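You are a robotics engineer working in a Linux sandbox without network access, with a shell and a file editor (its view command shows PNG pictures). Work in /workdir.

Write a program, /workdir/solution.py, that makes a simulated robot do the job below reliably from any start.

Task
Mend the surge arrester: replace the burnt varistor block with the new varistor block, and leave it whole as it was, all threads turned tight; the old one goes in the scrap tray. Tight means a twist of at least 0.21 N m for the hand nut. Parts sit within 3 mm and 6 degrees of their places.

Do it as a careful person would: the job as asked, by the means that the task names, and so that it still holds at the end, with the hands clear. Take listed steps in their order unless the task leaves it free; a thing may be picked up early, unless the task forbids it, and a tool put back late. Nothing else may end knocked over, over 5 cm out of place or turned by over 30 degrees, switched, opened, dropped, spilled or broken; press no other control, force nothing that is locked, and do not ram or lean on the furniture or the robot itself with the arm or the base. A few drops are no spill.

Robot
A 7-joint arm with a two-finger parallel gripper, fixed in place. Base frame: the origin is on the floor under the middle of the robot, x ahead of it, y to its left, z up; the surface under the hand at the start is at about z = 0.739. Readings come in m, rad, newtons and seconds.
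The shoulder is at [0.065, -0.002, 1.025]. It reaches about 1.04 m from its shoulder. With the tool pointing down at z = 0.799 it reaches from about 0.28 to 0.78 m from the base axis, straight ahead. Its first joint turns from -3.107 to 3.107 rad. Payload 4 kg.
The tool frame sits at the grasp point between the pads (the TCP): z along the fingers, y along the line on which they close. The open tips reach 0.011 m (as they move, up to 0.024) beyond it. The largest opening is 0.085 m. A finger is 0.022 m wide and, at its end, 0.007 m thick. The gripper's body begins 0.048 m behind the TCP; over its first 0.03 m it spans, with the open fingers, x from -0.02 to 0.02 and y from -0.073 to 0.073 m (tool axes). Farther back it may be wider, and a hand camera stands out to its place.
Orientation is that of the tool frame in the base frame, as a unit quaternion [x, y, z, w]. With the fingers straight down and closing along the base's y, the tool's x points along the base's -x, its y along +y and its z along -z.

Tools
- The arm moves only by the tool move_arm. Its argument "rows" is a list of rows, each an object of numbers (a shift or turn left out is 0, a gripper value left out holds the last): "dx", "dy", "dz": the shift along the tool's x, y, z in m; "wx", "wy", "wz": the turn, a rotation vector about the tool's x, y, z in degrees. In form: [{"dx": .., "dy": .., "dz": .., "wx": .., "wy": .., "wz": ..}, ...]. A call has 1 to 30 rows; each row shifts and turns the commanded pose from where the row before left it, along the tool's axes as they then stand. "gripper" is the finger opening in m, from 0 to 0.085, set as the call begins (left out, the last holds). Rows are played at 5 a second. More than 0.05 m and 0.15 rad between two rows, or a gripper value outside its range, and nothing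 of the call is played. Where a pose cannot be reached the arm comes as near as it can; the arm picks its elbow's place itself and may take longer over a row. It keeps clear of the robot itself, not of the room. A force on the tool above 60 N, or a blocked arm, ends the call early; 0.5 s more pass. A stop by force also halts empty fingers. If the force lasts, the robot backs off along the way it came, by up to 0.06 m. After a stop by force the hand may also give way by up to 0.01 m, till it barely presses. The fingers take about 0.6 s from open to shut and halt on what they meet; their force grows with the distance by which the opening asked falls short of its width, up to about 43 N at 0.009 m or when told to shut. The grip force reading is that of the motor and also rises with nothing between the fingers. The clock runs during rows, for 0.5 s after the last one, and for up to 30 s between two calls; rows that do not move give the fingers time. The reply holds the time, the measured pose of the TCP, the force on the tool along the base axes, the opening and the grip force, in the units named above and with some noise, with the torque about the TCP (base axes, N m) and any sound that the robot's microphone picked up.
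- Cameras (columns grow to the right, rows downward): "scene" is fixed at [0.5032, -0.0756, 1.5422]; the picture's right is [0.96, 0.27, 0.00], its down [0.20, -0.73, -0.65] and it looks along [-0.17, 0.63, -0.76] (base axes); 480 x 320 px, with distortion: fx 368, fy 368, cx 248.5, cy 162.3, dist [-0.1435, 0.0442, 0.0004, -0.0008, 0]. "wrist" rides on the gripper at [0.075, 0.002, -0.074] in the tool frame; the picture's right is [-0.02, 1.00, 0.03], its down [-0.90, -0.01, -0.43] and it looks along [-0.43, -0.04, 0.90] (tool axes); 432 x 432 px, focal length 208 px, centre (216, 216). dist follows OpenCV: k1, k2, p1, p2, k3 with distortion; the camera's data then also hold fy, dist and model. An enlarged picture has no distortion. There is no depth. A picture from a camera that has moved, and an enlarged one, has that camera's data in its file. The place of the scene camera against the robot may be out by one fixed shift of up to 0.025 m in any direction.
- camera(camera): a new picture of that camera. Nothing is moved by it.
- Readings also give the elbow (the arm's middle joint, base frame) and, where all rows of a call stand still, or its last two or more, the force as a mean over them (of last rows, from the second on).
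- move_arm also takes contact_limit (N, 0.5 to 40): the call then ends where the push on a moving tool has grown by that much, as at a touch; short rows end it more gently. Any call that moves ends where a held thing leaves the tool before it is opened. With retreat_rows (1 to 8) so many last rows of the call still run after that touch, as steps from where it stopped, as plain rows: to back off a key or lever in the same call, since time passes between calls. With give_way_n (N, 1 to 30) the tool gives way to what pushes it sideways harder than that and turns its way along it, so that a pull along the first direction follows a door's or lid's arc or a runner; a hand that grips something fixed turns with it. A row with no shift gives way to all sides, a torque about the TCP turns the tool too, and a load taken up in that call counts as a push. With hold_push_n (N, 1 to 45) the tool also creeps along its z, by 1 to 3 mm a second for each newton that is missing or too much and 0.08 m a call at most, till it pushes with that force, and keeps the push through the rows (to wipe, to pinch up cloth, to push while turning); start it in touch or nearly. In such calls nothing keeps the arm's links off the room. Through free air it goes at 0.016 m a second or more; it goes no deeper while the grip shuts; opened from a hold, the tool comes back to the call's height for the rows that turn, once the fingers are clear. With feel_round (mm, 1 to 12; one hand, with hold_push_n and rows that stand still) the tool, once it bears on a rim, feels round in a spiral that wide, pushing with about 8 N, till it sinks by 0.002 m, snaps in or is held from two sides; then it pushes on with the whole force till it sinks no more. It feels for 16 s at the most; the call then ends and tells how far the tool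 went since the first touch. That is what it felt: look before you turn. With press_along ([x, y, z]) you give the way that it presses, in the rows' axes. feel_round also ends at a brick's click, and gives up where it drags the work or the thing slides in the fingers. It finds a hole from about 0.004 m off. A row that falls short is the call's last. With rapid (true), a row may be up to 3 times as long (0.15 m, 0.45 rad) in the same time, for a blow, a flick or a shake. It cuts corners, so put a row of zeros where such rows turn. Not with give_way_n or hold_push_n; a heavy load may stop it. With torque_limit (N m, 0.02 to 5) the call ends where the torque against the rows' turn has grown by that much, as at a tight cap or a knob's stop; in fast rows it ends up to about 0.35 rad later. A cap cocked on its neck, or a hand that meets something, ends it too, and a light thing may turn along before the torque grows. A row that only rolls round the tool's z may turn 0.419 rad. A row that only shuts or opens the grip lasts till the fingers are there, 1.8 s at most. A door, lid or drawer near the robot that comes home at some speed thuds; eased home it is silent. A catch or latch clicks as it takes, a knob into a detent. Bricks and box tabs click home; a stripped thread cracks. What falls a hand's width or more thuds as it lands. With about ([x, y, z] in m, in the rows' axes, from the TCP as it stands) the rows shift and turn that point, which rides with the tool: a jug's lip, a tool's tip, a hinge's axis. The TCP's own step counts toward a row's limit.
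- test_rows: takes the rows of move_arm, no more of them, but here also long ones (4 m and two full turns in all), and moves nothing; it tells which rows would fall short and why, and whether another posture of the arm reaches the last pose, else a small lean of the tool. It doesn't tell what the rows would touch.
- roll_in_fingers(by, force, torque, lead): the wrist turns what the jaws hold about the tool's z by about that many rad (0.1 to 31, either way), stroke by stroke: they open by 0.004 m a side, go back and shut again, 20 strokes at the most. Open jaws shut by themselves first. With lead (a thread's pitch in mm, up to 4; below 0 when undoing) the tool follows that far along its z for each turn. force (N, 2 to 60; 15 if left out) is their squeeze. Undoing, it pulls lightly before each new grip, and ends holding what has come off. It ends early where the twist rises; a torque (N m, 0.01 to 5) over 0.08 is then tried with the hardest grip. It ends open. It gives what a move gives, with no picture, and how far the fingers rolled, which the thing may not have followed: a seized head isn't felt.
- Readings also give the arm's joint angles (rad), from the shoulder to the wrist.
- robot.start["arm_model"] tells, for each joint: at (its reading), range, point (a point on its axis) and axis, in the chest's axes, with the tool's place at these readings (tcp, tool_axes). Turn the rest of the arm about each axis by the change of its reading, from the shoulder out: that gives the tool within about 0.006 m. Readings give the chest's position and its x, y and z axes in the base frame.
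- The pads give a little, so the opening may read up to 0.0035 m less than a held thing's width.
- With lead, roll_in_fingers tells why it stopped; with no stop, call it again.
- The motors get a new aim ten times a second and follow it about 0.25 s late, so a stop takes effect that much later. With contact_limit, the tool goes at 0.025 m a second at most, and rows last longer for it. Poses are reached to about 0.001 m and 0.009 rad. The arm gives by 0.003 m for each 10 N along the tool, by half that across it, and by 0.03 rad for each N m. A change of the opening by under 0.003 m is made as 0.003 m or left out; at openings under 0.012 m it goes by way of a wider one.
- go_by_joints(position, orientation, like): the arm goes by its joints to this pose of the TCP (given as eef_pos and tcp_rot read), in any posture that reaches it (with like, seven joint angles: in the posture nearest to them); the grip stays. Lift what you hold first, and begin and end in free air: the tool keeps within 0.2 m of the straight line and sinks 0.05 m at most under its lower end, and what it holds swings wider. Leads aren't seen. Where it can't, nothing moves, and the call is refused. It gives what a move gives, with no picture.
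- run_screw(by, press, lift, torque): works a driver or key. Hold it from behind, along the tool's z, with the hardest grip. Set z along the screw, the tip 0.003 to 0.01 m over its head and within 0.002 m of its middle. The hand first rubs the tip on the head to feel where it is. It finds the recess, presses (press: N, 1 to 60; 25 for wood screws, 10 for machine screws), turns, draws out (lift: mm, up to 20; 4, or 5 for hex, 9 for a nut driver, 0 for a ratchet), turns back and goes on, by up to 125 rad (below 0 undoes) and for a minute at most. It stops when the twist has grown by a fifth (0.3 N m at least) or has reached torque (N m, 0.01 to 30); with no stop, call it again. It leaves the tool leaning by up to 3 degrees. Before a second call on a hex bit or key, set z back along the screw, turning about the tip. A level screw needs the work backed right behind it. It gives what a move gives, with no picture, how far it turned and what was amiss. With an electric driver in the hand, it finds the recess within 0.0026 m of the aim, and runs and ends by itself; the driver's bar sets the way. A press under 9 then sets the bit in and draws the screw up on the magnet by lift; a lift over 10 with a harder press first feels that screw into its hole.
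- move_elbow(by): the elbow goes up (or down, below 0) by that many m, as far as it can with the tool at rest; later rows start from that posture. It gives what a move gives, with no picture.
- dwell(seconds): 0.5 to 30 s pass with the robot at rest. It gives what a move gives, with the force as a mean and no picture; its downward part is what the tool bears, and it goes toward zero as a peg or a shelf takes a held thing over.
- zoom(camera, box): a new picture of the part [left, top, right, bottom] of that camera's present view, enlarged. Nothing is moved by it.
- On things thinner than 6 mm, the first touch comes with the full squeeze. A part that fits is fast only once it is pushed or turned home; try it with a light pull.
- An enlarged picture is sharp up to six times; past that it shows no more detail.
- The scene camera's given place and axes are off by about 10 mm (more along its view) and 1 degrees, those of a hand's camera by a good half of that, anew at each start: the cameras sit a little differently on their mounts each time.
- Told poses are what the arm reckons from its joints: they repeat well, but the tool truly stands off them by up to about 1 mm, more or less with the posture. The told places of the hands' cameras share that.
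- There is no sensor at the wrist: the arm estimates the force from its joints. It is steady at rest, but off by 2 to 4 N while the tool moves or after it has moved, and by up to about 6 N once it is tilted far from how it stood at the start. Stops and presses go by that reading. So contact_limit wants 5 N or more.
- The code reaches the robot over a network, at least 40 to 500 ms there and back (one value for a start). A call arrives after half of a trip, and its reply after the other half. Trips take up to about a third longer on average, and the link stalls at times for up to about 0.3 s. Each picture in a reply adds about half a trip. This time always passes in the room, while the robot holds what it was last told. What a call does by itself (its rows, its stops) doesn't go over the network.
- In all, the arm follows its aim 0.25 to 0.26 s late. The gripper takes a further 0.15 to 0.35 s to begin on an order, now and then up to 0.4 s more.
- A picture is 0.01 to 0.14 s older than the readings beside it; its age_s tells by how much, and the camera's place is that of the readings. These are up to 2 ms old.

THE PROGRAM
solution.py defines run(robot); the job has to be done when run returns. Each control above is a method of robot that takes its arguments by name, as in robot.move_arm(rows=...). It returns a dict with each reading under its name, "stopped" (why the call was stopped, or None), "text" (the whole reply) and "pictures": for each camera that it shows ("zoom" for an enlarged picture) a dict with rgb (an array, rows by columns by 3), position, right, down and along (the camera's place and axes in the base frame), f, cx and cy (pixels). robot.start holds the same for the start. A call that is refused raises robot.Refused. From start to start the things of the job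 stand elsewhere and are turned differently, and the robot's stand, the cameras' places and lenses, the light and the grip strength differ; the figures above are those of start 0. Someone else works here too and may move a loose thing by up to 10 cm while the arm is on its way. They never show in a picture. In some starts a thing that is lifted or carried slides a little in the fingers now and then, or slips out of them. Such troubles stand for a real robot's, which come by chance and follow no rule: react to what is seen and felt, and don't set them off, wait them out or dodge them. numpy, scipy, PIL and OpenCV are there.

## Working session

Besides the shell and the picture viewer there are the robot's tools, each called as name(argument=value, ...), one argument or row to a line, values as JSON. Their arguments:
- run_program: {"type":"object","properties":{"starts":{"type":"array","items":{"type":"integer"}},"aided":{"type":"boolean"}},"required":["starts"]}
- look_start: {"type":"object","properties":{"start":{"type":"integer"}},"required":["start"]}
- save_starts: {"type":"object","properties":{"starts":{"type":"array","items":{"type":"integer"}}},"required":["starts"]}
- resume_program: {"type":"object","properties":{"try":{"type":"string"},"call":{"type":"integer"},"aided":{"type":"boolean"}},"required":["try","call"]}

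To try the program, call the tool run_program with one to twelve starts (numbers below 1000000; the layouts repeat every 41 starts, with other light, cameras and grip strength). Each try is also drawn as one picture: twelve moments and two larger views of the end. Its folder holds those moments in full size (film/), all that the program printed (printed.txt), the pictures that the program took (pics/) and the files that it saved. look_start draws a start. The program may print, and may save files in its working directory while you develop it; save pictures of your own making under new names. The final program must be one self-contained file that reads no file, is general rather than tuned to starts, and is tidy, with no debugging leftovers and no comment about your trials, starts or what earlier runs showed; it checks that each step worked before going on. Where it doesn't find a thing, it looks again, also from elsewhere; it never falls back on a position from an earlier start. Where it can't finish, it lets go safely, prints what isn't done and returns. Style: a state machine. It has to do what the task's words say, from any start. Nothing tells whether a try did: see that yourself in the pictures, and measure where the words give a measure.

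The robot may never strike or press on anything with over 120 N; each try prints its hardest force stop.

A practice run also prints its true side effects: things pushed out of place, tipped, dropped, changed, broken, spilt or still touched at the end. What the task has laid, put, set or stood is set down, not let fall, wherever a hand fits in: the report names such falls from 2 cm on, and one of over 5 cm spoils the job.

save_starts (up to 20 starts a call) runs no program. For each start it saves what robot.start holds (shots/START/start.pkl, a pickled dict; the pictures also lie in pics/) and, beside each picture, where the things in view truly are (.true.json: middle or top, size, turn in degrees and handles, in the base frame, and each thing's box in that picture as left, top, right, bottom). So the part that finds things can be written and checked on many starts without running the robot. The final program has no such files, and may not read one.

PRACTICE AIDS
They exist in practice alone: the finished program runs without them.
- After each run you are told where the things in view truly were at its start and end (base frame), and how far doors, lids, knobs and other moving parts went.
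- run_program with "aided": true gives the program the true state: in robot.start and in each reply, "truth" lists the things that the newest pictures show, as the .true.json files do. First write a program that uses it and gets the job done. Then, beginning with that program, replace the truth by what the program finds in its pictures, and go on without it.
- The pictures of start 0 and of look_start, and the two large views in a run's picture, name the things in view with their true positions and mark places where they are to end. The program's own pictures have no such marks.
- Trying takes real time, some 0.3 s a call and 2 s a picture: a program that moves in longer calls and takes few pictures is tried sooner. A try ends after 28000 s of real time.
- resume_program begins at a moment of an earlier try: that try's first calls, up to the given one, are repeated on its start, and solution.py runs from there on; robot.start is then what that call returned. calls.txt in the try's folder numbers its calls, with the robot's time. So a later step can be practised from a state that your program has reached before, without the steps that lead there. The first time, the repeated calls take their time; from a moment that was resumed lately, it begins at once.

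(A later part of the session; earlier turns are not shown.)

```bash
cd /workdir; f(){ sed -E 's/ M \[[^]]*\]//; s/ er \[[^]]*\]//; s/the force on the tool changed by as much as was asked.*/TOUCH/' | cut -c1-260; }; sed -n '118,145p' runs/004_start0/printed.txt | f; for s in 1 2 4; do echo == $s; grep -E "HELD|LEFT|heard|roll|reach|stopped|left" runs/004_start$s/printed.txt | grep -v " set t" | f; done
```

```text
104 grip t 306.4 p [0.5833, 0.3778, 0.781] e [0. 0. 0.] F [-0.2, -0.6, 0.7] g 0.0452 0.0  
105 go t 308.0 p [0.5837, 0.3774, 0.9352] e [-0.3 -0.6  1.2] F [0.6, 1.9, 0.6] g 0.0452 0.0  
106 go t 310.6 p [0.4288, 0.4327, 0.9339] e [20.8 -9.3 -0.1] F [1.5, -0.9, 0.5] g 0.0452 0.0  ['out of reach, approached as far as the arm can: row 8 (row 8: joint 6, 7 at its end (1 is at the shoulder); short by 0.022 m and 0.14 rad)']
107 go t 312.1 p [0.4277, 0.4324, 0.9337] e [19.7 -9.6 -0.3] F [1.5, -1.0, 0.8] g 0.0552 0.0  ['out of reach, approached as far as the arm can: row 1 (row 1: joint 6, 7 at its end (1 is at the shoulder); short by 0.001 m and 0.105 rad)']
108 pic wide varistor block
     {'name': 'varistor block', 'centre': [0.408, 0.442, 0.751], 'size': [0.03, 0.03, 0.023], 'yaw': -158.0, 'tilt': 0, 'foot_top_z': [0.739, 0.762]}
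109 go t 314.7 p [0.4282, 0.4335, 0.8114] e [20.2 -8.5 -0.3] F [-0.5, 0.0, 0.6] g 0.0552 0.1  
110 pic table varistor block
     {'name': 'varistor block', 'centre': [0.408, 0.442, 0.751], 'size': [0.03, 0.03, 0.023], 'yaw': -158.0, 'tilt': 0, 'foot_top_z': [0.739, 0.762]}
111 go t 316.6 p [0.4288, 0.4338, 0.7815] e [20.8 -8.2  7.7] F [-3.4, -3.2, 14.4] g 0.056 3.7  
112 settle t 317.6 p [0.4207, 0.4499, 0.7715] e [29.3  1.3  3.8] F [-2.7, 0.7, 6.0] g 0.0576 1.6  
113 settle t 318.6 p [0.4084, 0.4514, 0.7707] e [27.2  9.2  1.2] F [-0.3, -0.1, 0.2] g 0.0568 0.7  
114 settle t 319.5 p [0.4036, 0.4464, 0.7718] e [22.7 11.7 -0.2] F [0.1, -0.1, -0.2] g 0.0552 0.1  
115 grip t 321.1 p [0.4037, 0.4464, 0.7726] e [22.8 11.7  0.6] F [-0.1, -0.2, -0.4] g 0.0232 20.3  
116 lift t 322.6 p [0.4276, 0.433, 0.9182] e [19.6 -9.   0.6] F [1.2, 0.2, -1.6] g 0.0232 19.8  
117 pic held varistor block
     HELD varistor block [-15.9   0.9  -3.9] tilt 90
118 carry t 325.6 p [0.4302, 0.5518, 0.9188] e [99.2 19.8  1.2] F [0.0, 0.8, -0.2] g 0.0232 20.0  
119 go t 326.5 p [0.4299, 0.5522, 0.9123] e [98.9 20.2  0.7] F [-1.0, 0.6, 1.3] g 0.0232 19.8  
120 settle t 327.9 p [0.3604, 0.5922, 0.9113] e [108.5  76.4   0.3] F [0.0, -0.7, -0.8] g 0.0228 19.0  
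121 settle t 329.0 p [0.3101, 0.5709, 0.912] e [ 81.7 103.2   0.7] F [1.0, -0.4, 0.2] g 0.0228 18.5  
122 settle t 330.0 p [0.3026, 0.5362, 0.9112] e [57.5 99.6  0.2] F [0.9, 0.0, 0.7] g 0.0228 18.9  
123 pic held varistor block
     HELD varistor block [-16.7   0.5  -4. ] tilt 90
124 insert t 334.5 p [0.302, 0.5373, 0.847] e [ 56.9 100.7   3. ] F [-1.6, -1.0, 6.8] g 0.0228 18.7  
     LEFT varistor block 0.0
125 grip t 336.5 p [0.3021, 0.5372, 0.847] e [ 57.  100.6   3. ] F [-1.3, -0.6, 3.3] g 0.0504 0.0  
126 go t 337.7 p [0.302, 0.5372, 0.9051] e [ 56.9 100.6   1.1] F [-0.8, -0.3, -0.1] g 0.0504 0.0  
== 1
22 go t 22.8 p [0.2857, 0.566, 0.9176] e [-0.3  0.   0.6] F [-0.4, -1.4, 3.1] g 0.0853 0.0  ['out of reach, approached as far as the arm can: row 1 (row 1: joint 7 at its end (1 is at the shoulder); short by 0.0 m and 0.122 rad)']
29 roll_in_fingers t 103.3 p [0.2859, 0.566, 0.8964] e [ 0.3 -1.3  3.8] F [0.3, -0.3, -0.1] g 0.0404 0.1  ['fingers rolled: -13.788', 'strokes: 5']
30 roll_in_fingers t 175.8 p [0.2862, 0.566, 0.8993] e [ 0.6 -1.3  6.7] F [-0.3, -2.7, 1.5] g 0.0413 0.0  ['fingers rolled: -12.392', 'strokes: 5']
31 roll_in_fingers t 246.9 p [0.2862, 0.566, 0.9072] e [ 0.6 -1.3 14.6] F [-1.7, -1.2, 0.9] g 0.0281 78.4 it has come off its thread and is still held ['fingers rolled: -12.566', 'strokes: 5']
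     HELD hand nut [-0.1  0.3  2.6] tilt 2
     HELD hand nut [ 0.8 -0.1  2.6] tilt 1
     HELD end plate [-0.2  0.2 -1. ] tilt 0
     HELD end plate [ 0.5  0.9 -0.4] tilt 0
     HELD porcelain housing [-0.8  0.   0.7] tilt 0
     HELD porcelain housing [-0.6  0.   0. ] tilt 1
     HELD pressure disc [-0.3  0.2 -0.6] tilt 0
     HELD pressure disc [0.6 0.2 0.2] tilt 0
     HELD varistor block [-0.7 -0.5 -0.7] tilt 0
     HELD varistor block [-0.1 -0.  -0.3] tilt 0
     HELD burnt varistor block [-1.2  0.2 -0.1] tilt 0
     HELD burnt varistor block [-0.8  0.4 -0.2] tilt 0
125 go t 379.8 p [0.3476, 0.4605, 0.936] e [-1.4 -0.5 -1. ] F [0.6, -1.2, 2.6] g 0.056 0.0  ['out of reach, approached as far as the arm can: row 2 (row 2: joint 6, 7 at its end (1 is at the shoulder); short by 0.001 m and 0.105 rad)']
     HELD varistor block [ 0.3 -0.1 -0.2] tilt 0
     HELD varistor block [ 0.4 -0.4  0. ] tilt 0
141 insert t 395.2 p [0.284, 0.5677, 0.9147] e [30.4 26.8 86.7] F [-0.5, -1.7, 1.3] g 0.0312 79.2 stopped in row 4: TOUCH
     LEFT varistor block 83.7
     HELD varistor block [-0.7  0.2 -0.7] tilt 0
     HELD varistor block [-0.4  0.3  0.2] tilt 0
     LEFT varistor block 0.2
     HELD pressure disc [ 0.7  0.5 -0.8] tilt 0
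     HELD pressure disc [-0.1  0.7 -0.6] tilt 0
     LEFT pressure disc -0.1
     HELD porcelain housing [-18.7   0.7  -1.2] tilt 0
     HELD porcelain housing [-18.8   0.1  -0.9] tilt 0
210 insert t 477.9 p [0.2858, 0.5668, 0.964] e [ -0.6  -0.2 110. ] F [-2.0, -1.4, 2.2] g 0.0408 76.6 stopped in row 4: TOUCH
     LEFT porcelain housing 107.0
     HELD end plate [ 0.1 -0.2  0.4] tilt 0
     HELD end plate [-0.1 -0.3  0.1] tilt 0
232 insert t 504.1 p [0.2862, 0.5666, 0.8742] e [-0.4 -0.1  3.1] F [-1.4, -2.6, 2.3] g 0.0492 78.6 stopped in row 9: TOUCH
     LEFT end plate 0.1
     HELD hand nut [ 0.5 -0.2  0.1] tilt 0
     HELD hand nut [-0.1 -0.1 -0.4] tilt 0
252 insert t 524.0 p [0.2862, 0.5664, 0.8992] e [ 0.2  0.4 11.5] F [1.7, -2.0, 1.9] g 0.0276 78.9 stopped in row 5: TOUCH
     LEFT hand nut 8.5
253 roll_in_fingers t 591.3 p [0.2859, 0.5653, 0.8958] e [-0.3 -1.1 -3.4] F [-1.2, -2.4, 2.1] g 0.0413 0.1  ['fingers rolled: 17.977', 'strokes: 6']
254 roll_in_fingers t 653.0 p [0.2859, 0.5668, 0.8948] e [-0.3  0.4 -4.4] F [-2.1, -1.2, 1.3] g 0.0413 0.1  ['fingers rolled: 13.265', 'strokes: 5']
255 roll_in_fingers t 716.8 p [0.2865, 0.5666, 0.893] e [ 0.3  0.2 -6.2] F [-1.4, -2.5, 0.2] g 0.0413 0.1  ['fingers rolled: 12.566', 'strokes: 5']
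256 roll_in_fingers t 742.7 p [0.2858, 0.566, 0.8927] e [-0.4 -0.4 -6.5] F [-1.6, -3.2, 3.1] g 0.0408 0.0 the twist at the wrist rose to the torque asked for ['fingers rolled: 1.641', 'strokes: 3']
== 2
22 go t 22.0 p [0.165, 0.5844, 0.9081] e [ 0.  -0.6  0.1] F [-0.5, -0.3, -1.9] g 0.0853 0.0  ['out of reach, approached as far as the arm can: row 1 (row 1: joint 7 at its end (1 is at the shoulder); short by 0.0 m and 0.105 rad)']
26 roll_in_fingers t 101.0 p [0.1655, 0.5846, 0.8877] e [ 0.5 -0.4  3.7] F [-0.3, 0.1, 0.4] g 0.0407 0.1  ['fingers rolled: -13.788', 'strokes: 5']
27 roll_in_fingers t 170.6 p [0.1653, 0.5844, 0.8911] e [ 0.3 -0.6  7.1] F [0.2, -0.6, -0.5] g 0.0405 0.0  ['fingers rolled: -12.392', 'strokes: 5']
28 roll_in_fingers t 205.8 p [0.1657, 0.5847, 0.8982] e [ 0.7 -0.3 14.2] F [-0.4, -0.4, -0.1] g 0.0276 69.5 it has come off its thread and is still held ['fingers rolled: -6.283', 'strokes: 3']
     HELD hand nut [0.1 0.3 2.8] tilt 1
     HELD hand nut [0.5 0.3 2.8] tilt 1
     HELD end plate [-0.3  0.9  0.4] tilt 0
     HELD end plate [0.1 0.6 0.7] tilt 0
     HELD porcelain housing [-0.  -0.1  0.1] tilt 0
     HELD porcelain housing [-0.1  0.6  5.6] tilt 0
69 grip t 257.6 p [-0.1665, 0.4961, 0.8243] e [-0.1  0.2  0.2] F [1.5, -0.2, 0.0] g 0.0704 0.1  ['heard: thud']
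     HELD pressure disc [-0.3  0.6  0.3] tilt 0
     HELD pressure disc [-0.   0.6  0.4] tilt 0
     HELD varistor block [-0.1  0.3 -0.6] tilt 0
     HELD varistor block [0.9 0.5 0.6] tilt 0
     HELD burnt varistor block [ 0.1 -0.1 -0.8] tilt 0
     HELD burnt varistor block [-0.2  0.3  3.4] tilt 0
     HELD varistor block [-0.2  0.3  0.4] tilt 0
     HELD varistor block [0.3 0.  0.5] tilt 0
     LEFT varistor block 0.0
     HELD varistor block [-0.1  1.1  0.6] tilt 0
     HELD varistor block [-0.4  1.   0.2] tilt 0
     LEFT varistor block 0.2
     HELD pressure disc [0.2 0.7 0.4] tilt 0
     HELD pressure disc [ 0.2 -0.1  0.4] tilt 0
188 insert t 402.1 p [0.1652, 0.5849, 0.855] e [0.8 1.3 3.3] F [-0.6, 1.1, -0.7] g 0.0308 69.0 stopped in row 12: TOUCH
     LEFT pressure disc 0.3
196 go t 412.3 p [-0.3391, 0.235, 0.8923] e [161.9 242.   31.3] F [-0.6, -0.4, -1.5] g 0.0692 0.1  ["out of reach, approached as far as the arm can: row 9 (row 9: the arm would meet the robot's body; short by 0.028 m and 0.0 rad)"]
198 go t 413.8 p [-0.3383, 0.2349, 0.8756] e [162.7 241.9  56.4] F [-0.3, 1.3, 1.2] g 0.0692 0.1  ["out of reach, approached as far as the arm can: row 3 (row 3: the arm would meet the robot's body; short by 0.008 m and 0.0 rad)"]
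199 settle t 414.6 p [-0.3389, 0.2338, 0.8757] e [292.3 434.3 101.6] F [-0.7, 0.3, 0.2] g 0.0692 0.1  ["out of reach, approached as far as the arm can: row 1 (row 1: the arm would meet the robot's body; short by 0.038 m and 0.0 rad)"]
200 settle t 415.4 p [-0.34, 0.2333, 0.8747] e [420.8 626.5 145.8] F [-0.1, 1.2, -0.3] g 0.0692 0.0  ["out of reach, approached as far as the arm can: row 1 (row 1: the arm would meet the robot's body; short by 0.038 m and 0.0 rad)"]
201 settle t 416.2 p [-0.3406, 0.2322, 0.8747] e [549.  817.6 190.2] F [-0.4, 0.6, -0.8] g 0.0692 0.1  ["out of reach, approached as far as the arm can: row 1 (row 1: the arm would meet the robot's body; short by 0.038 m and 0.0 rad)"]
203 lift t 421.4 p [-0.0934, 0.5993, 1.0898] e [407.6 606.3  68.1] F [-0.3, 0.2, -2.4] g 0.0312 0.1  ['out of reach, approached as far as the arm can: row 13 (row 13: joint 6, 7 at its end (1 is at the shoulder); short by 0.012 m and 0.0 rad)']
     HELD porcelain housing [383.3 627.  964.2] tilt 90
205 carry t 422.4 p [-0.0865, 0.6035, 1.0887] e [-251.5   18.5   67. ] F [-1.3, 0.1, 0.3] g 0.0312 0.0  ['out of reach, approached as far as the arm can: row 1 (row 1: joint 6, 7 at its end (1 is at the shoulder); short by 0.03 m and 0.017 rad)']
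207 settle t 424.0 p [-0.0665, 0.613, 1.0758] e [-432.5   42.9  113.5] F [-0.6, 1.0, 0.8] g 0.0312 0.1  ['out of reach, approached as far as the arm can: row 1 (row 1: joint 6, 7 at its end (1 is at the shoulder); short by 0.012 m and 0.0 rad)']
208 settle t 424.9 p [-0.0589, 0.6164, 1.0727] e [-610.1   68.7  158.5] F [-1.4, -0.5, -0.1] g 0.0312 0.0  ['out of reach, approached as far as the arm can: row 1 (row 1: joint 6, 7 at its end (1 is at the shoulder); short by 0.029 m and 0.0 rad)']
209 settle t 425.7 p [-0.0475, 0.62, 1.0691] e [-777.9   97.4  200.5] F [1.2, 0.3, 0.2] g 0.0312 0.2  ['out of reach, approached as far as the arm can: row 1 (row 1: joint 6, 7 at its end (1 is at the shoulder); short by 0.026 m and 0.0 rad)']
     HELD porcelain housing [426.4 667.3 932.9] tilt 90
211 insert t 427.1 p [-0.0479, 0.6183, 1.0754] e [-778.3   95.7  174.7] F [0.1, -0.2, -1.1] g 0.0312 0.0  ['out of reach, approached as far as the arm can: row 3 (row 3: joint 6, 7 at its end (1 is at the shoulder); short by 0.005 m and 0.0 rad)']
     LEFT porcelain housing 171.7
214 go t 431.3 p [-0.3093, 0.4713, 1.0695] e [-470.8  -94.   171.5] F [0.2, 1.2, -0.8] g 0.0644 0.0  ["out of reach, approached as far as the arm can: row 8 (row 8: the arm would meet the robot's body; short by 0.005 m and 0.0 rad)"]
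216 go t 432.2 p [-0.3091, 0.472, 1.072] e [-470.6  -93.3  144. ] F [0.2, 0.1, -1.7] g 0.0644 0.1  ["out of reach, approached as far as the arm can: row 1 (row 1: the arm would meet the robot's body; short by 0.028 m and 0.0 rad)"]
217 go t 433.6 p [-0.31, 0.471, 1.0719] e [-264.4 -103.7  143.9] F [1.0, 0.1, -0.9] g 0.0743 0.1  ["out of reach, approached as far as the arm can: row 1 (row 1: the arm would meet the robot's body; short by 0.033 m and 0.052 rad)"]
     HELD end plate [ 6.9 -0.   0.4] tilt 0
     HELD end plate [ 6.1  0.8 -0.3] tilt 1
     LEFT end plate 143.3
235 grip t 460.9 p [0.1687, 0.588, 1.0088] e [-279.1   10.4  146.3] F [0.5, 1.2, -1.8] g 0.0692 0.0  ['heard: thud, thud']
     HELD hand nut [ 6.9  0.2 -0.3] tilt 0
     HELD hand nut [ 6.9  0.9 -0.2] tilt 0
     LEFT hand nut 144.8
259 roll_in_fingers t 519.5 p [0.1675, 0.5872, 1.0238] e [-280.9   10.3  143.4] F [0.0, 0.0, -1.2] g 0.0 55.5 the grip shut on nothing ['heard: thud', 'fingers rolled: 5.411', 'strokes: 2']
263 go t 526.8 p [0.1676, 0.5862, 1.1371] e [  0.1  -1.  -16.7] F [-0.9, -0.1, -0.5] g 0.0596 0.0  ['out of reach, approached as far as the arm can: row 3 (row 3: joint 6, 7 at its end (1 is at the shoulder); short by 0.017 m and 0.0 rad)']
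== 4
18 go t 18.2 p [0.6404, -0.0815, 0.9276] e [-1.6 -0.5  2.6] F [0.1, 0.1, -0.3] g 0.0851 0.1  ['out of reach, approached as far as the arm can: row 4 (row 4: joint 6, 7 at its end (1 is at the shoulder); short by 0.001 m and 0.07 rad)']
29 roll_in_fingers t 103.7 p [0.6443, -0.0817, 0.9045] e [-3.5  5.4  4.9] F [-0.2, -0.4, -0.3] g 0.0425 0.1  ['fingers rolled: -6.615', 'strokes: 8']
30 roll_in_fingers t 173.0 p [0.6448, -0.0807, 0.9071] e [-3.   6.4  7.5] F [-1.2, -0.3, 0.0] g 0.0411 0.1  ['fingers rolled: -9.303', 'strokes: 7']
31 roll_in_fingers t 235.1 p [0.6448, -0.0799, 0.9094] e [-3.   7.2  9.8] F [-0.3, -0.2, -0.3] g 0.0411 0.0  ['fingers rolled: -6.685', 'strokes: 6']
32 roll_in_fingers t 311.3 p [0.6471, -0.079, 0.9197] e [-0.7  8.1 20.1] F [-0.6, -0.7, -0.9] g 0.0281 93.7 it has come off its thread and is still held ['fingers rolled: -9.46', 'strokes: 7']
     HELD hand nut [-0.7  0.1  6.5] tilt 13
     HELD hand nut [0.2 0.6 6.7] tilt 6
     HELD end plate [ 0.3  0.1 -0.3] tilt 0
     HELD end plate [-0.1  0.4 -0.1] tilt 0
     HELD porcelain housing [-0.2  0.2  0.4] tilt 0
     HELD porcelain housing [ 0.8  0.6 -0.1] tilt 0
     HELD pressure disc [-0.5 -0.   0.1] tilt 0
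     HELD pressure disc [0.4 1.  0.7] tilt 0
     HELD burnt varistor block [-0.8  0.3  0.6] tilt 0
     HELD burnt varistor block [-1.1 -0.5  0.4] tilt 0
     HELD varistor block [-0.2 -0.5 -0.3] tilt 0
     HELD varistor block [-0.3 -0.  -0.2] tilt 0
     LEFT varistor block -0.0
144 lift t 473.1 p [0.6339, 0.0394, 0.9205] e [-2.1 -0.6 -0.5] F [-0.2, -0.5, -0.8] g 0.0189 0.1 stopped in row 4: the held thing left the tool; the commanded pose is now the measured one ['heard: thud']
     HELD pressure disc [ -7.5  20.5 148.4] tilt 180
     HELD pressure disc [ 21.1 139.5 143.6] tilt 180
     LEFT pressure disc -1.9
     HELD porcelain housing [-0.4  0.2 -0. ] tilt 0
     HELD porcelain housing [-0.9  0.2 -0. ] tilt 1
174 insert t 512.5 p [0.6418, -0.0808, 0.8646] e [0.7 0.1 2.5] F [-0.6, -0.2, -2.0] g 0.044 93.6 stopped in row 29: TOUCH
     LEFT porcelain housing -0.5
189 lift t 529.3 p [0.6226, 0.1301, 0.9211] e [0.6 0.1 1.6] F [1.1, -1.3, -0.3] g 0.0374 0.1 stopped in row 4: the held thing left the tool; the commanded pose is now the measured one 
     HELD end plate [ -1.1  -3.2 150.5] tilt 0
     HELD end plate [ 45.  204.6 142.8] tilt 0
     LEFT end plate -2.1
     HELD hand nut [0.5 0.4 0.3] tilt 0
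     HELD hand nut [1.1 0.2 0.2] tilt 1
216 insert t 562.2 p [0.6424, -0.0811, 0.9078] e [ 0.7 -0.2 10.9] F [2.2, 3.8, 0.0] g 0.0281 90.0 stopped in row 6: TOUCH
     LEFT hand nut 7.9
217 roll_in_fingers t 629.8 p [0.6423, -0.0809, 0.9052] e [-0.1  0.2 -2.6] F [-0.2, -0.7, 0.5] g 0.04 0.0  ['fingers rolled: 17.977', 'strokes: 6']
218 roll_in_fingers t 694.0 p [0.6427, -0.0812, 0.9047] e [ 0.3 -0.1 -3.1] F [-0.6, -0.3, 0.1] g 0.0411 0.1  ['fingers rolled: 13.439', 'strokes: 5']
219 roll_in_fingers t 751.3 p [0.643, -0.0804, 0.903] e [ 0.6  0.7 -4.8] F [-0.3, 0.2, 0.3] g 0.0403 0.7 the twist at the wrist rose to the torque asked for ['fingers rolled: 8.744', 'strokes: 5']
```

```bash
cd /workdir; cat > tools/sh.py <<'EOF'
import sys,pickle,re,numpy as np,cv2
# sh.py out cols size regex runs...
out,cols,size,rx=sys.argv[1],int(sys.argv[2]),int(sys.argv[3]),sys.argv[4]
ims=[]
for r in sys.argv[5:]:
    for i,s in enumerate(pickle.load(open(f'/workdir/runs/{r}/shots.pkl','rb'))):
        if re.search(rx,f"{i}:{s['tag']}"):
            im=s['pic']['rgb']; k=size/max(im.shape[:2]); im=cv2.resize(np.ascontiguousarray(im),None,fx=k,fy=k,interpolation=cv2.INTER_AREA)
            t=np.zeros((size,size,3),np.uint8); t[:im.shape[0],:im.shape[1]]=im[:size,:size]
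            cv2.putText(t,f"{r.split('start')[1]} {i} {s['tag'][:24]}",(2,12),0,0.42,(255,255,0),1); ims.append(t)
while len(ims)%cols: ims.append(ims[0]*0)
cv2.imwrite(out,np.vstack([np.hstack(ims[i:i+cols]) for i in range(0,len(ims),cols)])[:,:,::-1])
EOF
python3 tools/sh.py v/a.png 8 240 '^(?!.*(wide|scene))' 004_start1
```

```text
(no output)
```

View /workdir/v/a.png

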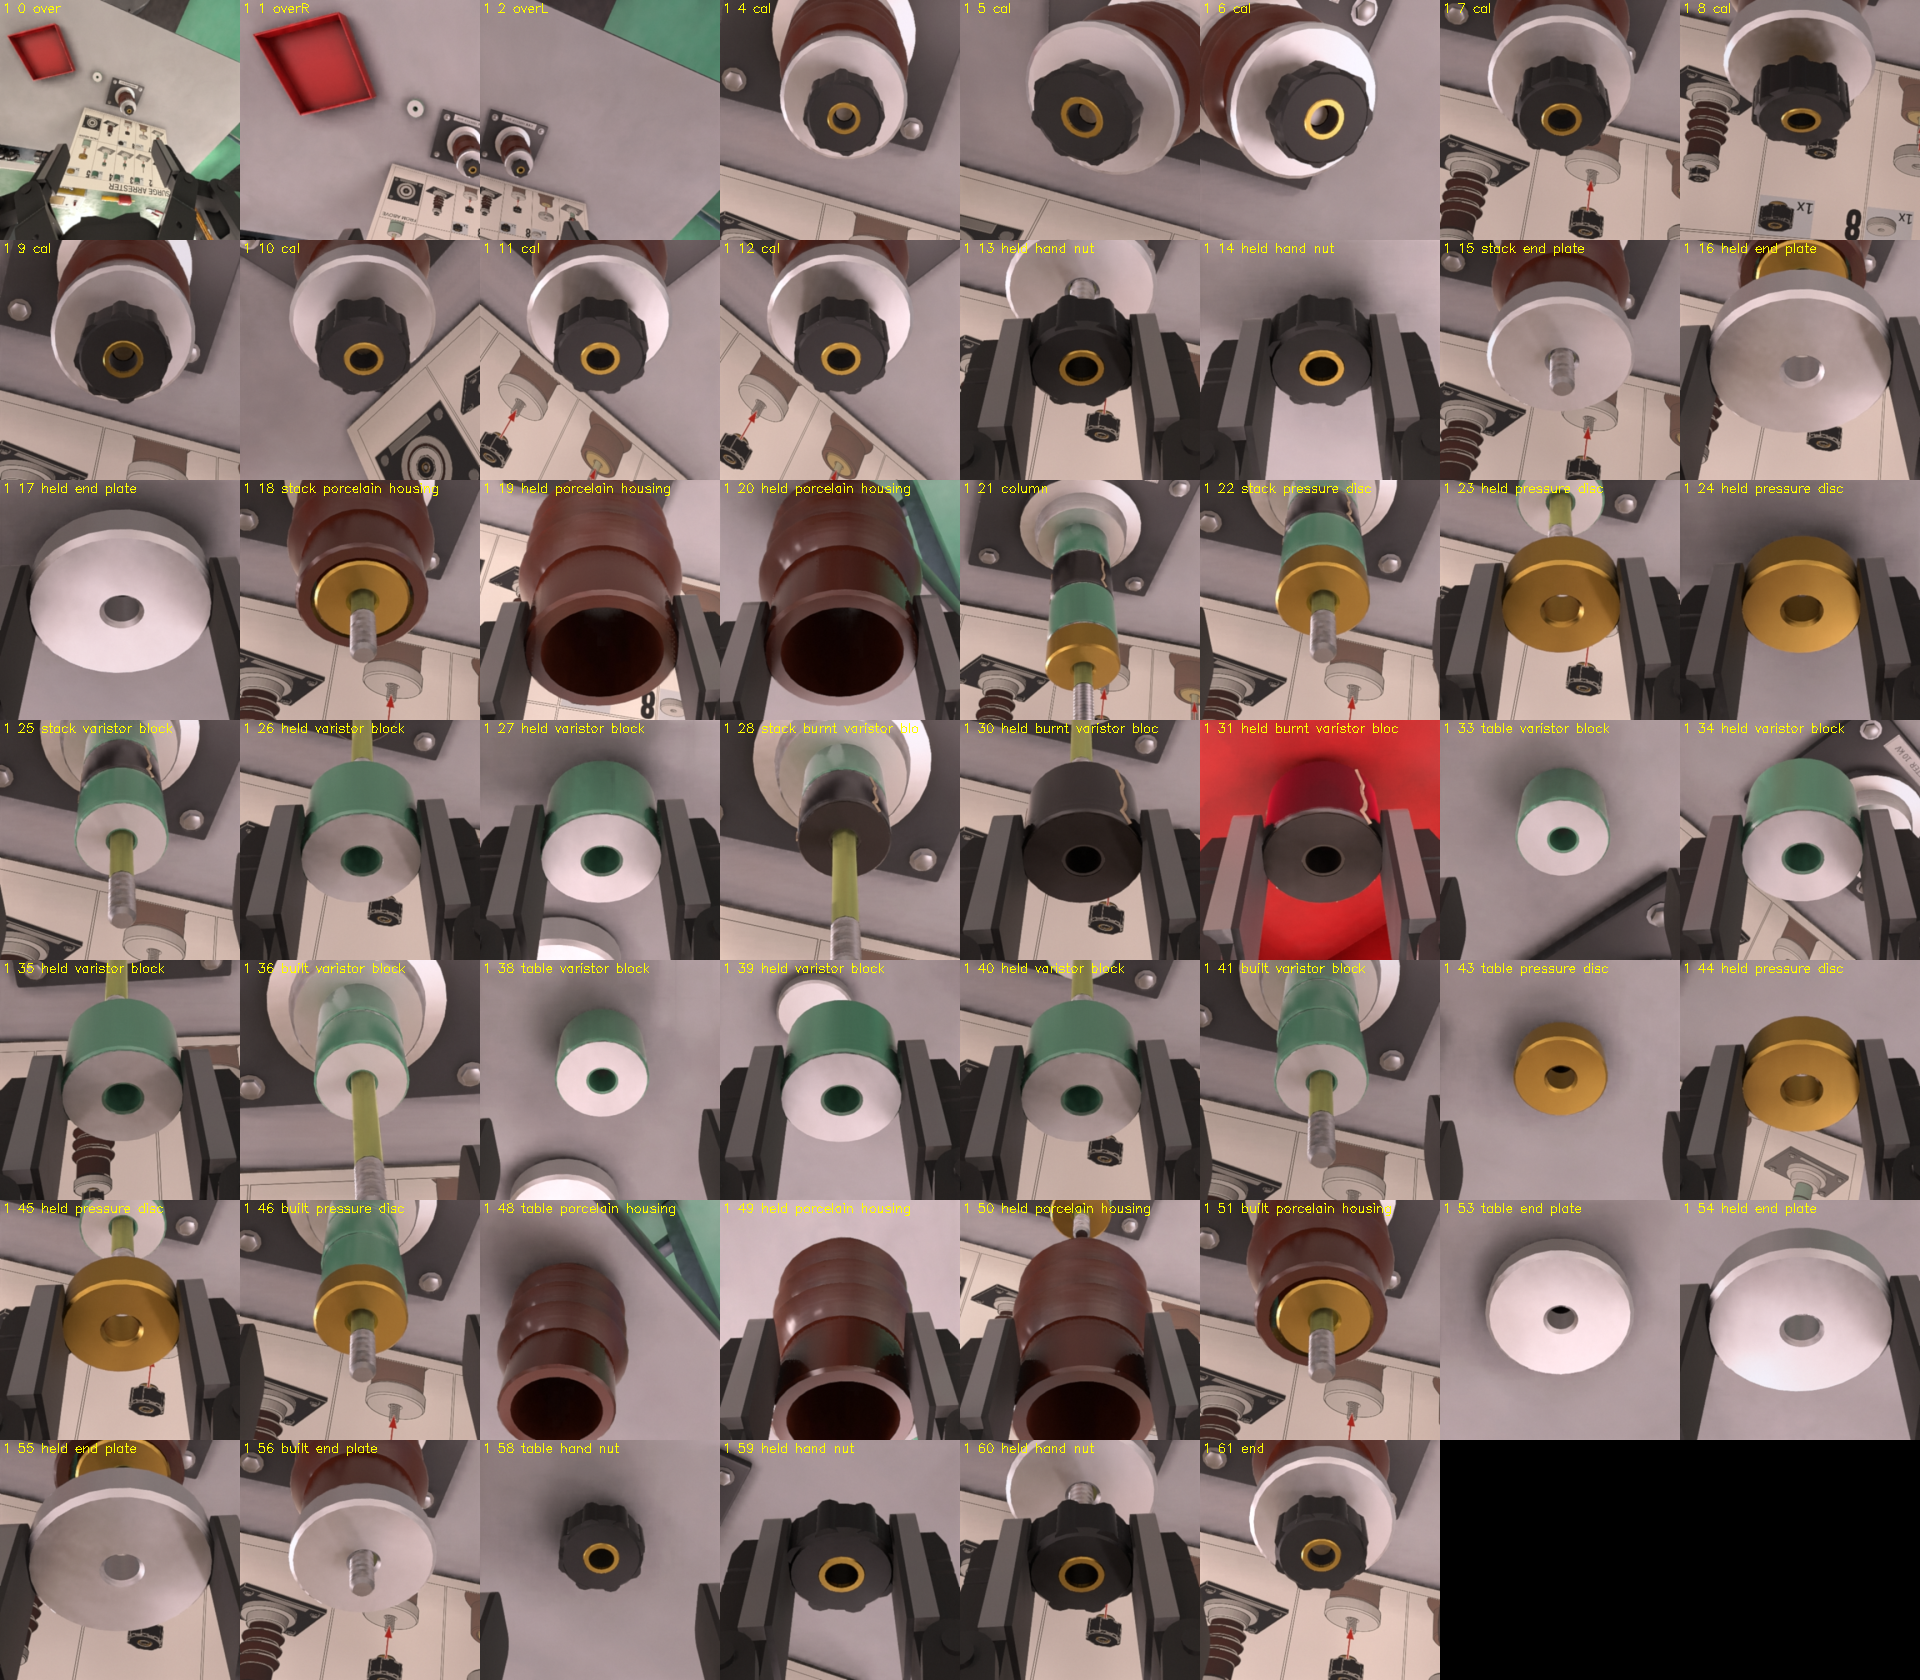

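```bash
cd /workdir; cat > exp/base2.py <<'EOF'
import numpy as np, json, pickle, cv2, builtins
from scipy.spatial.transform import Rotation as Rot
np.set_printoptions(precision=4,suppress=True,linewidth=200)
LOG=open('log.txt','w')
def print(*a): builtins.print(*a,file=LOG,flush=True)
def down(yaw,tilt=0.0):
    return Rot.from_euler('ZY',[yaw,-tilt]).as_matrix()@np.diag([-1.,1,-1])
def tip(w): return 0.011+np.sqrt(0.057**2-(w/2-0.005)**2)-0.043
def azim(p): return np.arctan2(p[1],p[0]-0.06)
class Lost(Exception): pass
class Arm:
    def __init__(s,robot):
        s.r=robot; s.take(robot.start); s.yaw=azim(s.p)-3.12+s.o['joint angles'][6]; s.sync(); s.n=0; s.shots=[]
        P=robot.camera(camera='wrist')['pictures']['wrist']; s.f=P['f']; s.n+=1
        s.mount=(s.R.T@np.array([P['right'],P['down'],P['along']]).T, s.R.T@(P['position']-s.p))
    def take(s,o):
        if 'eef_pos' in o:
            s.o=o; s.p=np.array(o['eef_pos']); s.R=Rot.from_quat(o['tcp_rot']).as_matrix()
        return o
    def sync(s,rot=True):
        s.cp=s.p.copy()
        if rot:
            s.cR=s.R.copy(); y=np.arctan2(-s.R[0,1],s.R[1,1]); ref=azim(s.p)-3.12+s.o['joint angles'][6]
            s.yaw=ref+(y-ref+np.pi)%(2*np.pi)-np.pi; s.tilt=np.arctan2(-s.R[2,0],-s.R[2,2])
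    def log(s,tag,o):
        s.n+=1
        extra=[l for l in o['text'].split('\n') if l.split(':')[0] not in ('clock','eef_pos','tcp_rot','force','moment','finger_gap','grasp_force','joint angles','elbow','chest position','chest axes','mean force') and not l.startswith(('joints allow','stopped'))]
        print(s.n,tag,'t',o.get('clock'),'p',o.get('eef_pos'),'e',np.round((s.p-s.cp)*1000,1),'er',np.round(Rot.from_matrix(s.cR.T@s.R).as_rotvec()*1000,0),'F',o.get('force'),'M',o.get('moment'),'g',o.get('finger_gap'),o.get('grasp_force'),'q',o.get('joint angles'),(o['stopped'] or '')[:60],extra or '')
    def call(s,name,**k):
        o=s.take(getattr(s.r,name)(**k)); s.log(name,o); return o
    def go(s,p,yaw=None,tilt=None,step=0.04,still=0,tag='go',**k):
        p=np.array(p,float); yaw=s.yaw if yaw is None else yaw; tilt=s.tilt if tilt is None else tilt
        n=int(max(1,np.ceil(np.linalg.norm(p-s.cp)/step),np.ceil(np.hypot(yaw-s.yaw,tilt-s.tilt)/0.12)))
        rows=[];Rc=s.cR
        for i in range(1,n+1):
            Rn=down(s.yaw+(yaw-s.yaw)*i/n,s.tilt+(tilt-s.tilt)*i/n)
            d=Rc.T@(p-s.cp)/n; w=np.degrees(Rot.from_matrix(Rc.T@Rn).as_rotvec())
            rows.append(dict(dx=d[0],dy=d[1],dz=d[2],wx=w[0],wy=w[1],wz=w[2])); Rc=Rn
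        rows=[{a:float(b) for a,b in r.items()} for r in rows]+[{'dx':0.0}]*still
        s.cp=p; s.cR=Rc; s.yaw=yaw; s.tilt=tilt
        for i in range(0,len(rows),30):
            o=s.take(s.r.move_arm(rows=rows[i:i+30],**k)); s.log(tag,o)
            if o['stopped'] or 'out of reach' in o['text']:
                s.sync('the force on the tool changed' not in o['text'])
                if 'left the tool' in o['text']: raise Lost()
                break
        return o
    def settle(s,p,n=3):
        p=np.array(p,float)
        for i in range(n):
            e=p-s.p
            if np.linalg.norm(e)<0.0005: break
            s.go(s.cp+e*0.8,tag='settle')
    def zoomat(s,X,half,tag):
        Rm,tm=s.mount
        C=s.R@Rm; P=dict(position=s.p+s.R@tm,right=C[:,0],down=C[:,1],along=C[:,2],f=s.f,cx=216,cy=216)
        u=proj(P,X); h=np.clip(half*s.f/((np.array(X)-P['position'])@P['along']),36,215)
        u=np.clip(u,h,432-h)
        return s.pic(box=[u[0]-h,u[1]-h,u[0]+h,u[1]+h],tag=tag)
    def grip(s,w,n=1): 
        o=s.take(s.r.move_arm(rows=[{'dx':0.0}]*n,gripper=w)); s.log('grip',o); return o
    def pic(s,cam='wrist',box=None,tag=''):
        o=s.r.camera(camera=cam) if box is None else s.r.zoom(camera=cam,box=[int(b) for b in box])
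        s.n+=1
        P=list(o['pictures'].values())[0]
        s.shots.append(dict(tag=tag,pic=P,p=s.p.copy(),R=s.R.copy(),truth=o.get('truth'),gap=s.o['finger_gap'],q=s.o['joint angles']))
        print(s.n,'pic',len(s.shots)-1,tag)
        return P,o.get('truth')
    def save(s): pickle.dump(s.shots,open('shots.pkl','wb'))
def proj(P,X):
    d=np.array(X)-P['position']; z=d@P['along']
    return np.array([P['cx']+P['f']*(d@P['right'])/z,P['cy']+P['f']*(d@P['down'])/z])
def show(T):
    for t in T or []: print('    ',t)
EOF
cat > exp/e3.py <<'EOF'
def run(robot):
    a=Arm(robot)
    try: job(robot,a)
    except Exception as e:
        import traceback; print('END',repr(e),traceback.format_exc()[-300:] if not isinstance(e,Lost) else '')
    finally: a.save()
def job(robot,a):
    T={t['name']:t for t in robot.start['truth']}
    c=np.array(T['hand nut']['centre'][:2]); tz=T['varistor block']['foot_top_z'][0]
    REL=-0.5
    yaw=azim(c)+REL; ty=np.radians(T['end plate']['yaw']+90)
    out=np.array([np.cos(yaw),np.sin(yaw)]); left=np.array([-out[1],out[0]])
    O=np.array([np.cos(ty),np.sin(ty)]); L=np.array([-O[1],O[0]])
    ptop=T['end plate']['foot_top_z'][1]; ntop=T['hand nut']['foot_top_z'][1]
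    hf,ht=T['porcelain housing']['foot_top_z']
    S=(ptop-tz)/0.120; bh=0.0227*S
    a.go([*(c-O*0.06-L*0.05),1.13],azim(c)-0.3,0,gripper=0.085,still=1)
    a.pic(tag='over'); a.pic(box=[0,30,240,270],tag='overR'); a.pic(box=[192,30,432,270],tag='overL'); a.pic('scene',tag='scene')
    N=np.array([*c,ntop])
    for dy,tl,o,l,h in [(0,0,0,0,0.16),(0,0,0.05,0.06,0.08),(0,0,0.05,-0.06,0.08),(-1.07,0,0,0,0.035),(-1.07,0.4,0,0,0.04),(-1.07,-0.4,0,0,0.04),(-2.6,0,0,0,0.035),(0,0,0,0,0.035)]:
        a.go([*(c+out*o+left*l),ntop+h],yaw+dy,tl,still=1)
        a.zoomat(N,0.036,'cal')
    safe=ptop+0.075
    a.go([*c,ntop+0.035],yaw,0,gripper=0.05)
    a.go([*c,ntop+0.010],step=0.01); a.settle([*c,ntop+0.010])
    for i in range(6):
        o=a.call('roll_in_fingers',by=-31,force=30,lead=-1.25)
        if o['finger_gap']<0.034*S: break
    a.sync()
    spots={'hand nut':c+L*0.09-O*0.10,'end plate':c+L*0.20-O*0.02,'porcelain housing':c+L*0.31-O*0.06,'pressure disc':c+L*0.12-O*0.01,'varistor block':c+L*0.17-O*0.10,'burnt varistor block':c+L*0.02-O*0.13}
    dim={'hand nut':(0.027,0.017,0.0145),'end plate':(0.048,0.0114,0.010),'porcelain housing':(0.043,0.079,0.016),'pressure disc':(0.03,0.0114,0.010),'varistor block':(0.03,0.0227,0.019),'burnt varistor block':(0.03,0.0227,0.019)}
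    dim={k:np.array(v)*S for k,v in dim.items()}
    def inhand(name,below):
        h=dim[name][1]
        P,t=a.zoomat(a.p+a.R@[0,0,below-h+0.008],0.042 if h>0.05 else 0.034,'held '+name)
        x=[x for x in t if x['name']==name and 'centre' in x]
        if x:
            x=min(x,key=lambda x:np.linalg.norm(np.array(x['centre'])-a.p)); d=a.R.T@(x['centre']-a.p)-[0,0,(below-h/2)]
            print('     HELD' if np.linalg.norm(d)<0.002 and x['tilt']%180<3 else '     SLID',name,np.round(d*1000,1),'tilt',x['tilt'])
            if np.linalg.norm(d)>0.05: raise Lost()
            return d*(abs(d)>0.0015)
        raise Lost()
    def put(name,xy,below,floor=tz):
        w,h,depth=dim[name]
        a.go([*a.cp[:2],ptop+0.025+below],tilt=0,step=0.01,tag='lift'); below+=inhand(name,below)[2]
        a.go([*xy,a.cp[2]],azim(xy)+REL,tag='carry')
        a.go([*xy,floor+below+0.015],tag='lower'); inhand(name,below)
        a.go([*xy,floor+below-0.006],step=0.003,contact_limit=6,tag='set')
        a.grip(min(0.085,w+0.02))
        a.go([*xy,safe])
    def pick(name,xy,depth=None,drop=False):
        w,h,d0=dim[name]; depth=depth or d0
        def best(t,xy): return min([x for x in t if x['name']==name and (name!='varistor block' or np.linalg.norm(x['centre'][:2]-c)>0.01 or x['centre'][2]>hf+nb[0]*bh)],key=lambda x:np.linalg.norm(np.array(x['centre'][:2])-xy))
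        if drop:
            print('DROP',name,'at',a.p-[*c,tz])
            a.go([*a.cp[:2],1.05],gripper=0.085); P,t=a.pic(tag='dropwide '+name); P,t2=a.pic('scene',tag='dropscene '+name); x=best(t+t2,xy); print('DROPPED',x,np.linalg.norm(x['centre'][:2]-a.p[:2])); xy=np.array(x['centre'][:2])
            if x['centre'][2]<tz: raise Lost()
        a.go([*xy,safe],azim(xy)+REL,0,gripper=min(0.085,w+0.03))
        P,t=a.pic(tag='wide '+name); x=best(t,xy)
        if np.linalg.norm(x['centre'][:2]-xy)>0.004: print('MOVED',name,x['centre'][:2]-xy,x)
        xy=np.array(x['centre'][:2]); an=azim(xy)+REL
        if 0.01<np.linalg.norm(xy-c)<0.15:
            an=np.arctan2(*(c-xy)[::-1]); r=(an-azim(xy)-0.6)%(2*np.pi)-2*np.pi+0.6; an=azim(xy)+min(r,-0.15)
        for i in range(4):
            a.go([*xy,a.cp[2]],an)
            a.go([*xy,x['foot_top_z'][1]+0.05]); P,t=a.zoomat([*xy,x['foot_top_z'][1]],0.045,'table '+name); x=best(t,xy)
            d=x['centre'][:2]-xy; xy=np.array(x['centre'][:2])
            if np.linalg.norm(d)<0.002: break
            print('MOVED',name,d,x)
        if x['tilt']>5 and (x['tilt']<175 or name in('hand nut',)): raise SystemError('tilted')
        z=x['foot_top_z'][1]-depth+tip(w); a.go([*xy,z],step=0.01); a.settle([*xy,z]); a.grip(w-0.012); below=a.p[2]-x['foot_top_z'][0]
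        inhand(name,below)
        return below
    def seat_(name,below,foot):
        w,h,depth=dim[name]
        a.go([*a.cp[:2],ptop+0.03+below],tag='lift',step=0.02)
        a.go([*c,ptop+0.03+below],yaw,tag='carry'); d=inhand(name,below); below+=d[2]; cc=c-(a.R@d)[:2]
        a.go([*cc,ptop+0.019+below]); a.settle([*cc,ptop+0.019+below])
        a.go(a.cp+[0,0,foot+below-0.003-a.cp[2]],step=0.004,contact_limit=7,tag='insert'); print('     LEFT',name,round((a.p[2]-below-foot)*1000,1),'tcp over plate',round((a.p[2]-ptop)*1000,1),'S',S)
        if name=='hand nut': return
        a.grip(min(0.085,w+0.02)); a.go([*a.cp[:2],ptop+0.045]); a.go([*(c-out*0.02),ptop+0.045]); a.zoomat([*c,foot+h],0.04,'built '+name); a.go([*a.cp[:2],safe])
    def retry(name,f,below,depth=None):
        for i in range(4):
            try: return f(below)
            except Lost: below=pick(name,a.p[:2],depth,True)
    def park(name,below): retry(name,lambda b:put(name,spots[name],b),below)
    def take(name,top,depth=None):
        w,h,d0=dim[name]; depth=depth or d0
        a.go([*c,safe],yaw,0,gripper=min(0.085,w+0.025))
        a.go([*(c-out*0.02),ptop+0.045]); a.zoomat([*c,top],0.04,'stack '+name)
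        z=top-depth+tip(w)
        a.go([*c,ptop+0.045]); a.settle([*c,ptop+0.045])
        o=a.go([*a.cp[:2],z],step=0.005,contact_limit=7,tag='descend')
        if o['stopped']: print('PALM tcp over plate',a.p[2]-ptop,S); a.go(a.cp+[0,0,0.002])
        a.grip(w-0.012)
        return a.p[2]-top+h
    nb=[3]
    park('hand nut',0.010+0.017*S)
    park('end plate',take('end plate',ptop))
    park('porcelain housing',take('porcelain housing',ht))
    a.go([*(c-out*0.07),safe],yaw,gripper=0.085); a.go([*(c-out*0.07),ptop+0.02]); P,t=a.zoomat([*c,hf+0.055],0.06,'column')
    seat=int(round(([x for x in t if x['name'].startswith('burnt')][0]['foot_top_z'][0]-hf)/bh)); print('SEAT',seat)
    a.go([*(c-out*0.07),safe])
    if seat==0: return
    dtop=hf+3.5*bh
    park('pressure disc',take('pressure disc',dtop))
    nb=[2]
    if seat==1: park('varistor block',take('varistor block',hf+3*bh))
    nb=[seat]
    b=take('burnt varistor block',hf+(seat+1)*bh)
    P,t=a.pic('scene',tag='scene'); tr=([x for x in t if x['name']=='scrap tray']+[T['scrap tray']])[0]; tr=np.array(tr.get('top',tr.get('centre')))[:2]
    retry('burnt varistor block',lambda b:put('burnt varistor block',tr,b,tz+0.004),b)
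    def fetch(name,xy,foot,depth=None): retry(name,lambda b:seat_(name,b,foot),pick(name,xy,depth),depth)
    fetch('varistor block',np.array(T['varistor block']['centre'][:2]),hf+seat*bh,None if seat==2 else 0.013)
    nb=[seat+1]
    if seat==1: fetch('varistor block',spots['varistor block'],hf+2*bh)
    for n,z in (('pressure disc',hf+3*bh),('porcelain housing',hf),('end plate',dtop),('hand nut',ptop)): fetch(n,spots[n],z)
    for i in range(6):
        o=a.call('roll_in_fingers',by=31,force=30,lead=1.25,torque=0.35); print(o['stopped'])
        if o['stopped']: break
    a.sync(); a.go(a.cp+[0,0,0.03],gripper=0.06); P,t=a.zoomat(N,0.036,'end'); print('END',[x for x in t if x['name'] in('hand nut','end plate')]); a.go(a.cp+[0,0,0.1])
EOF
cat exp/base2.py exp/e3.py > solution.py
```

```text
(no output)
```

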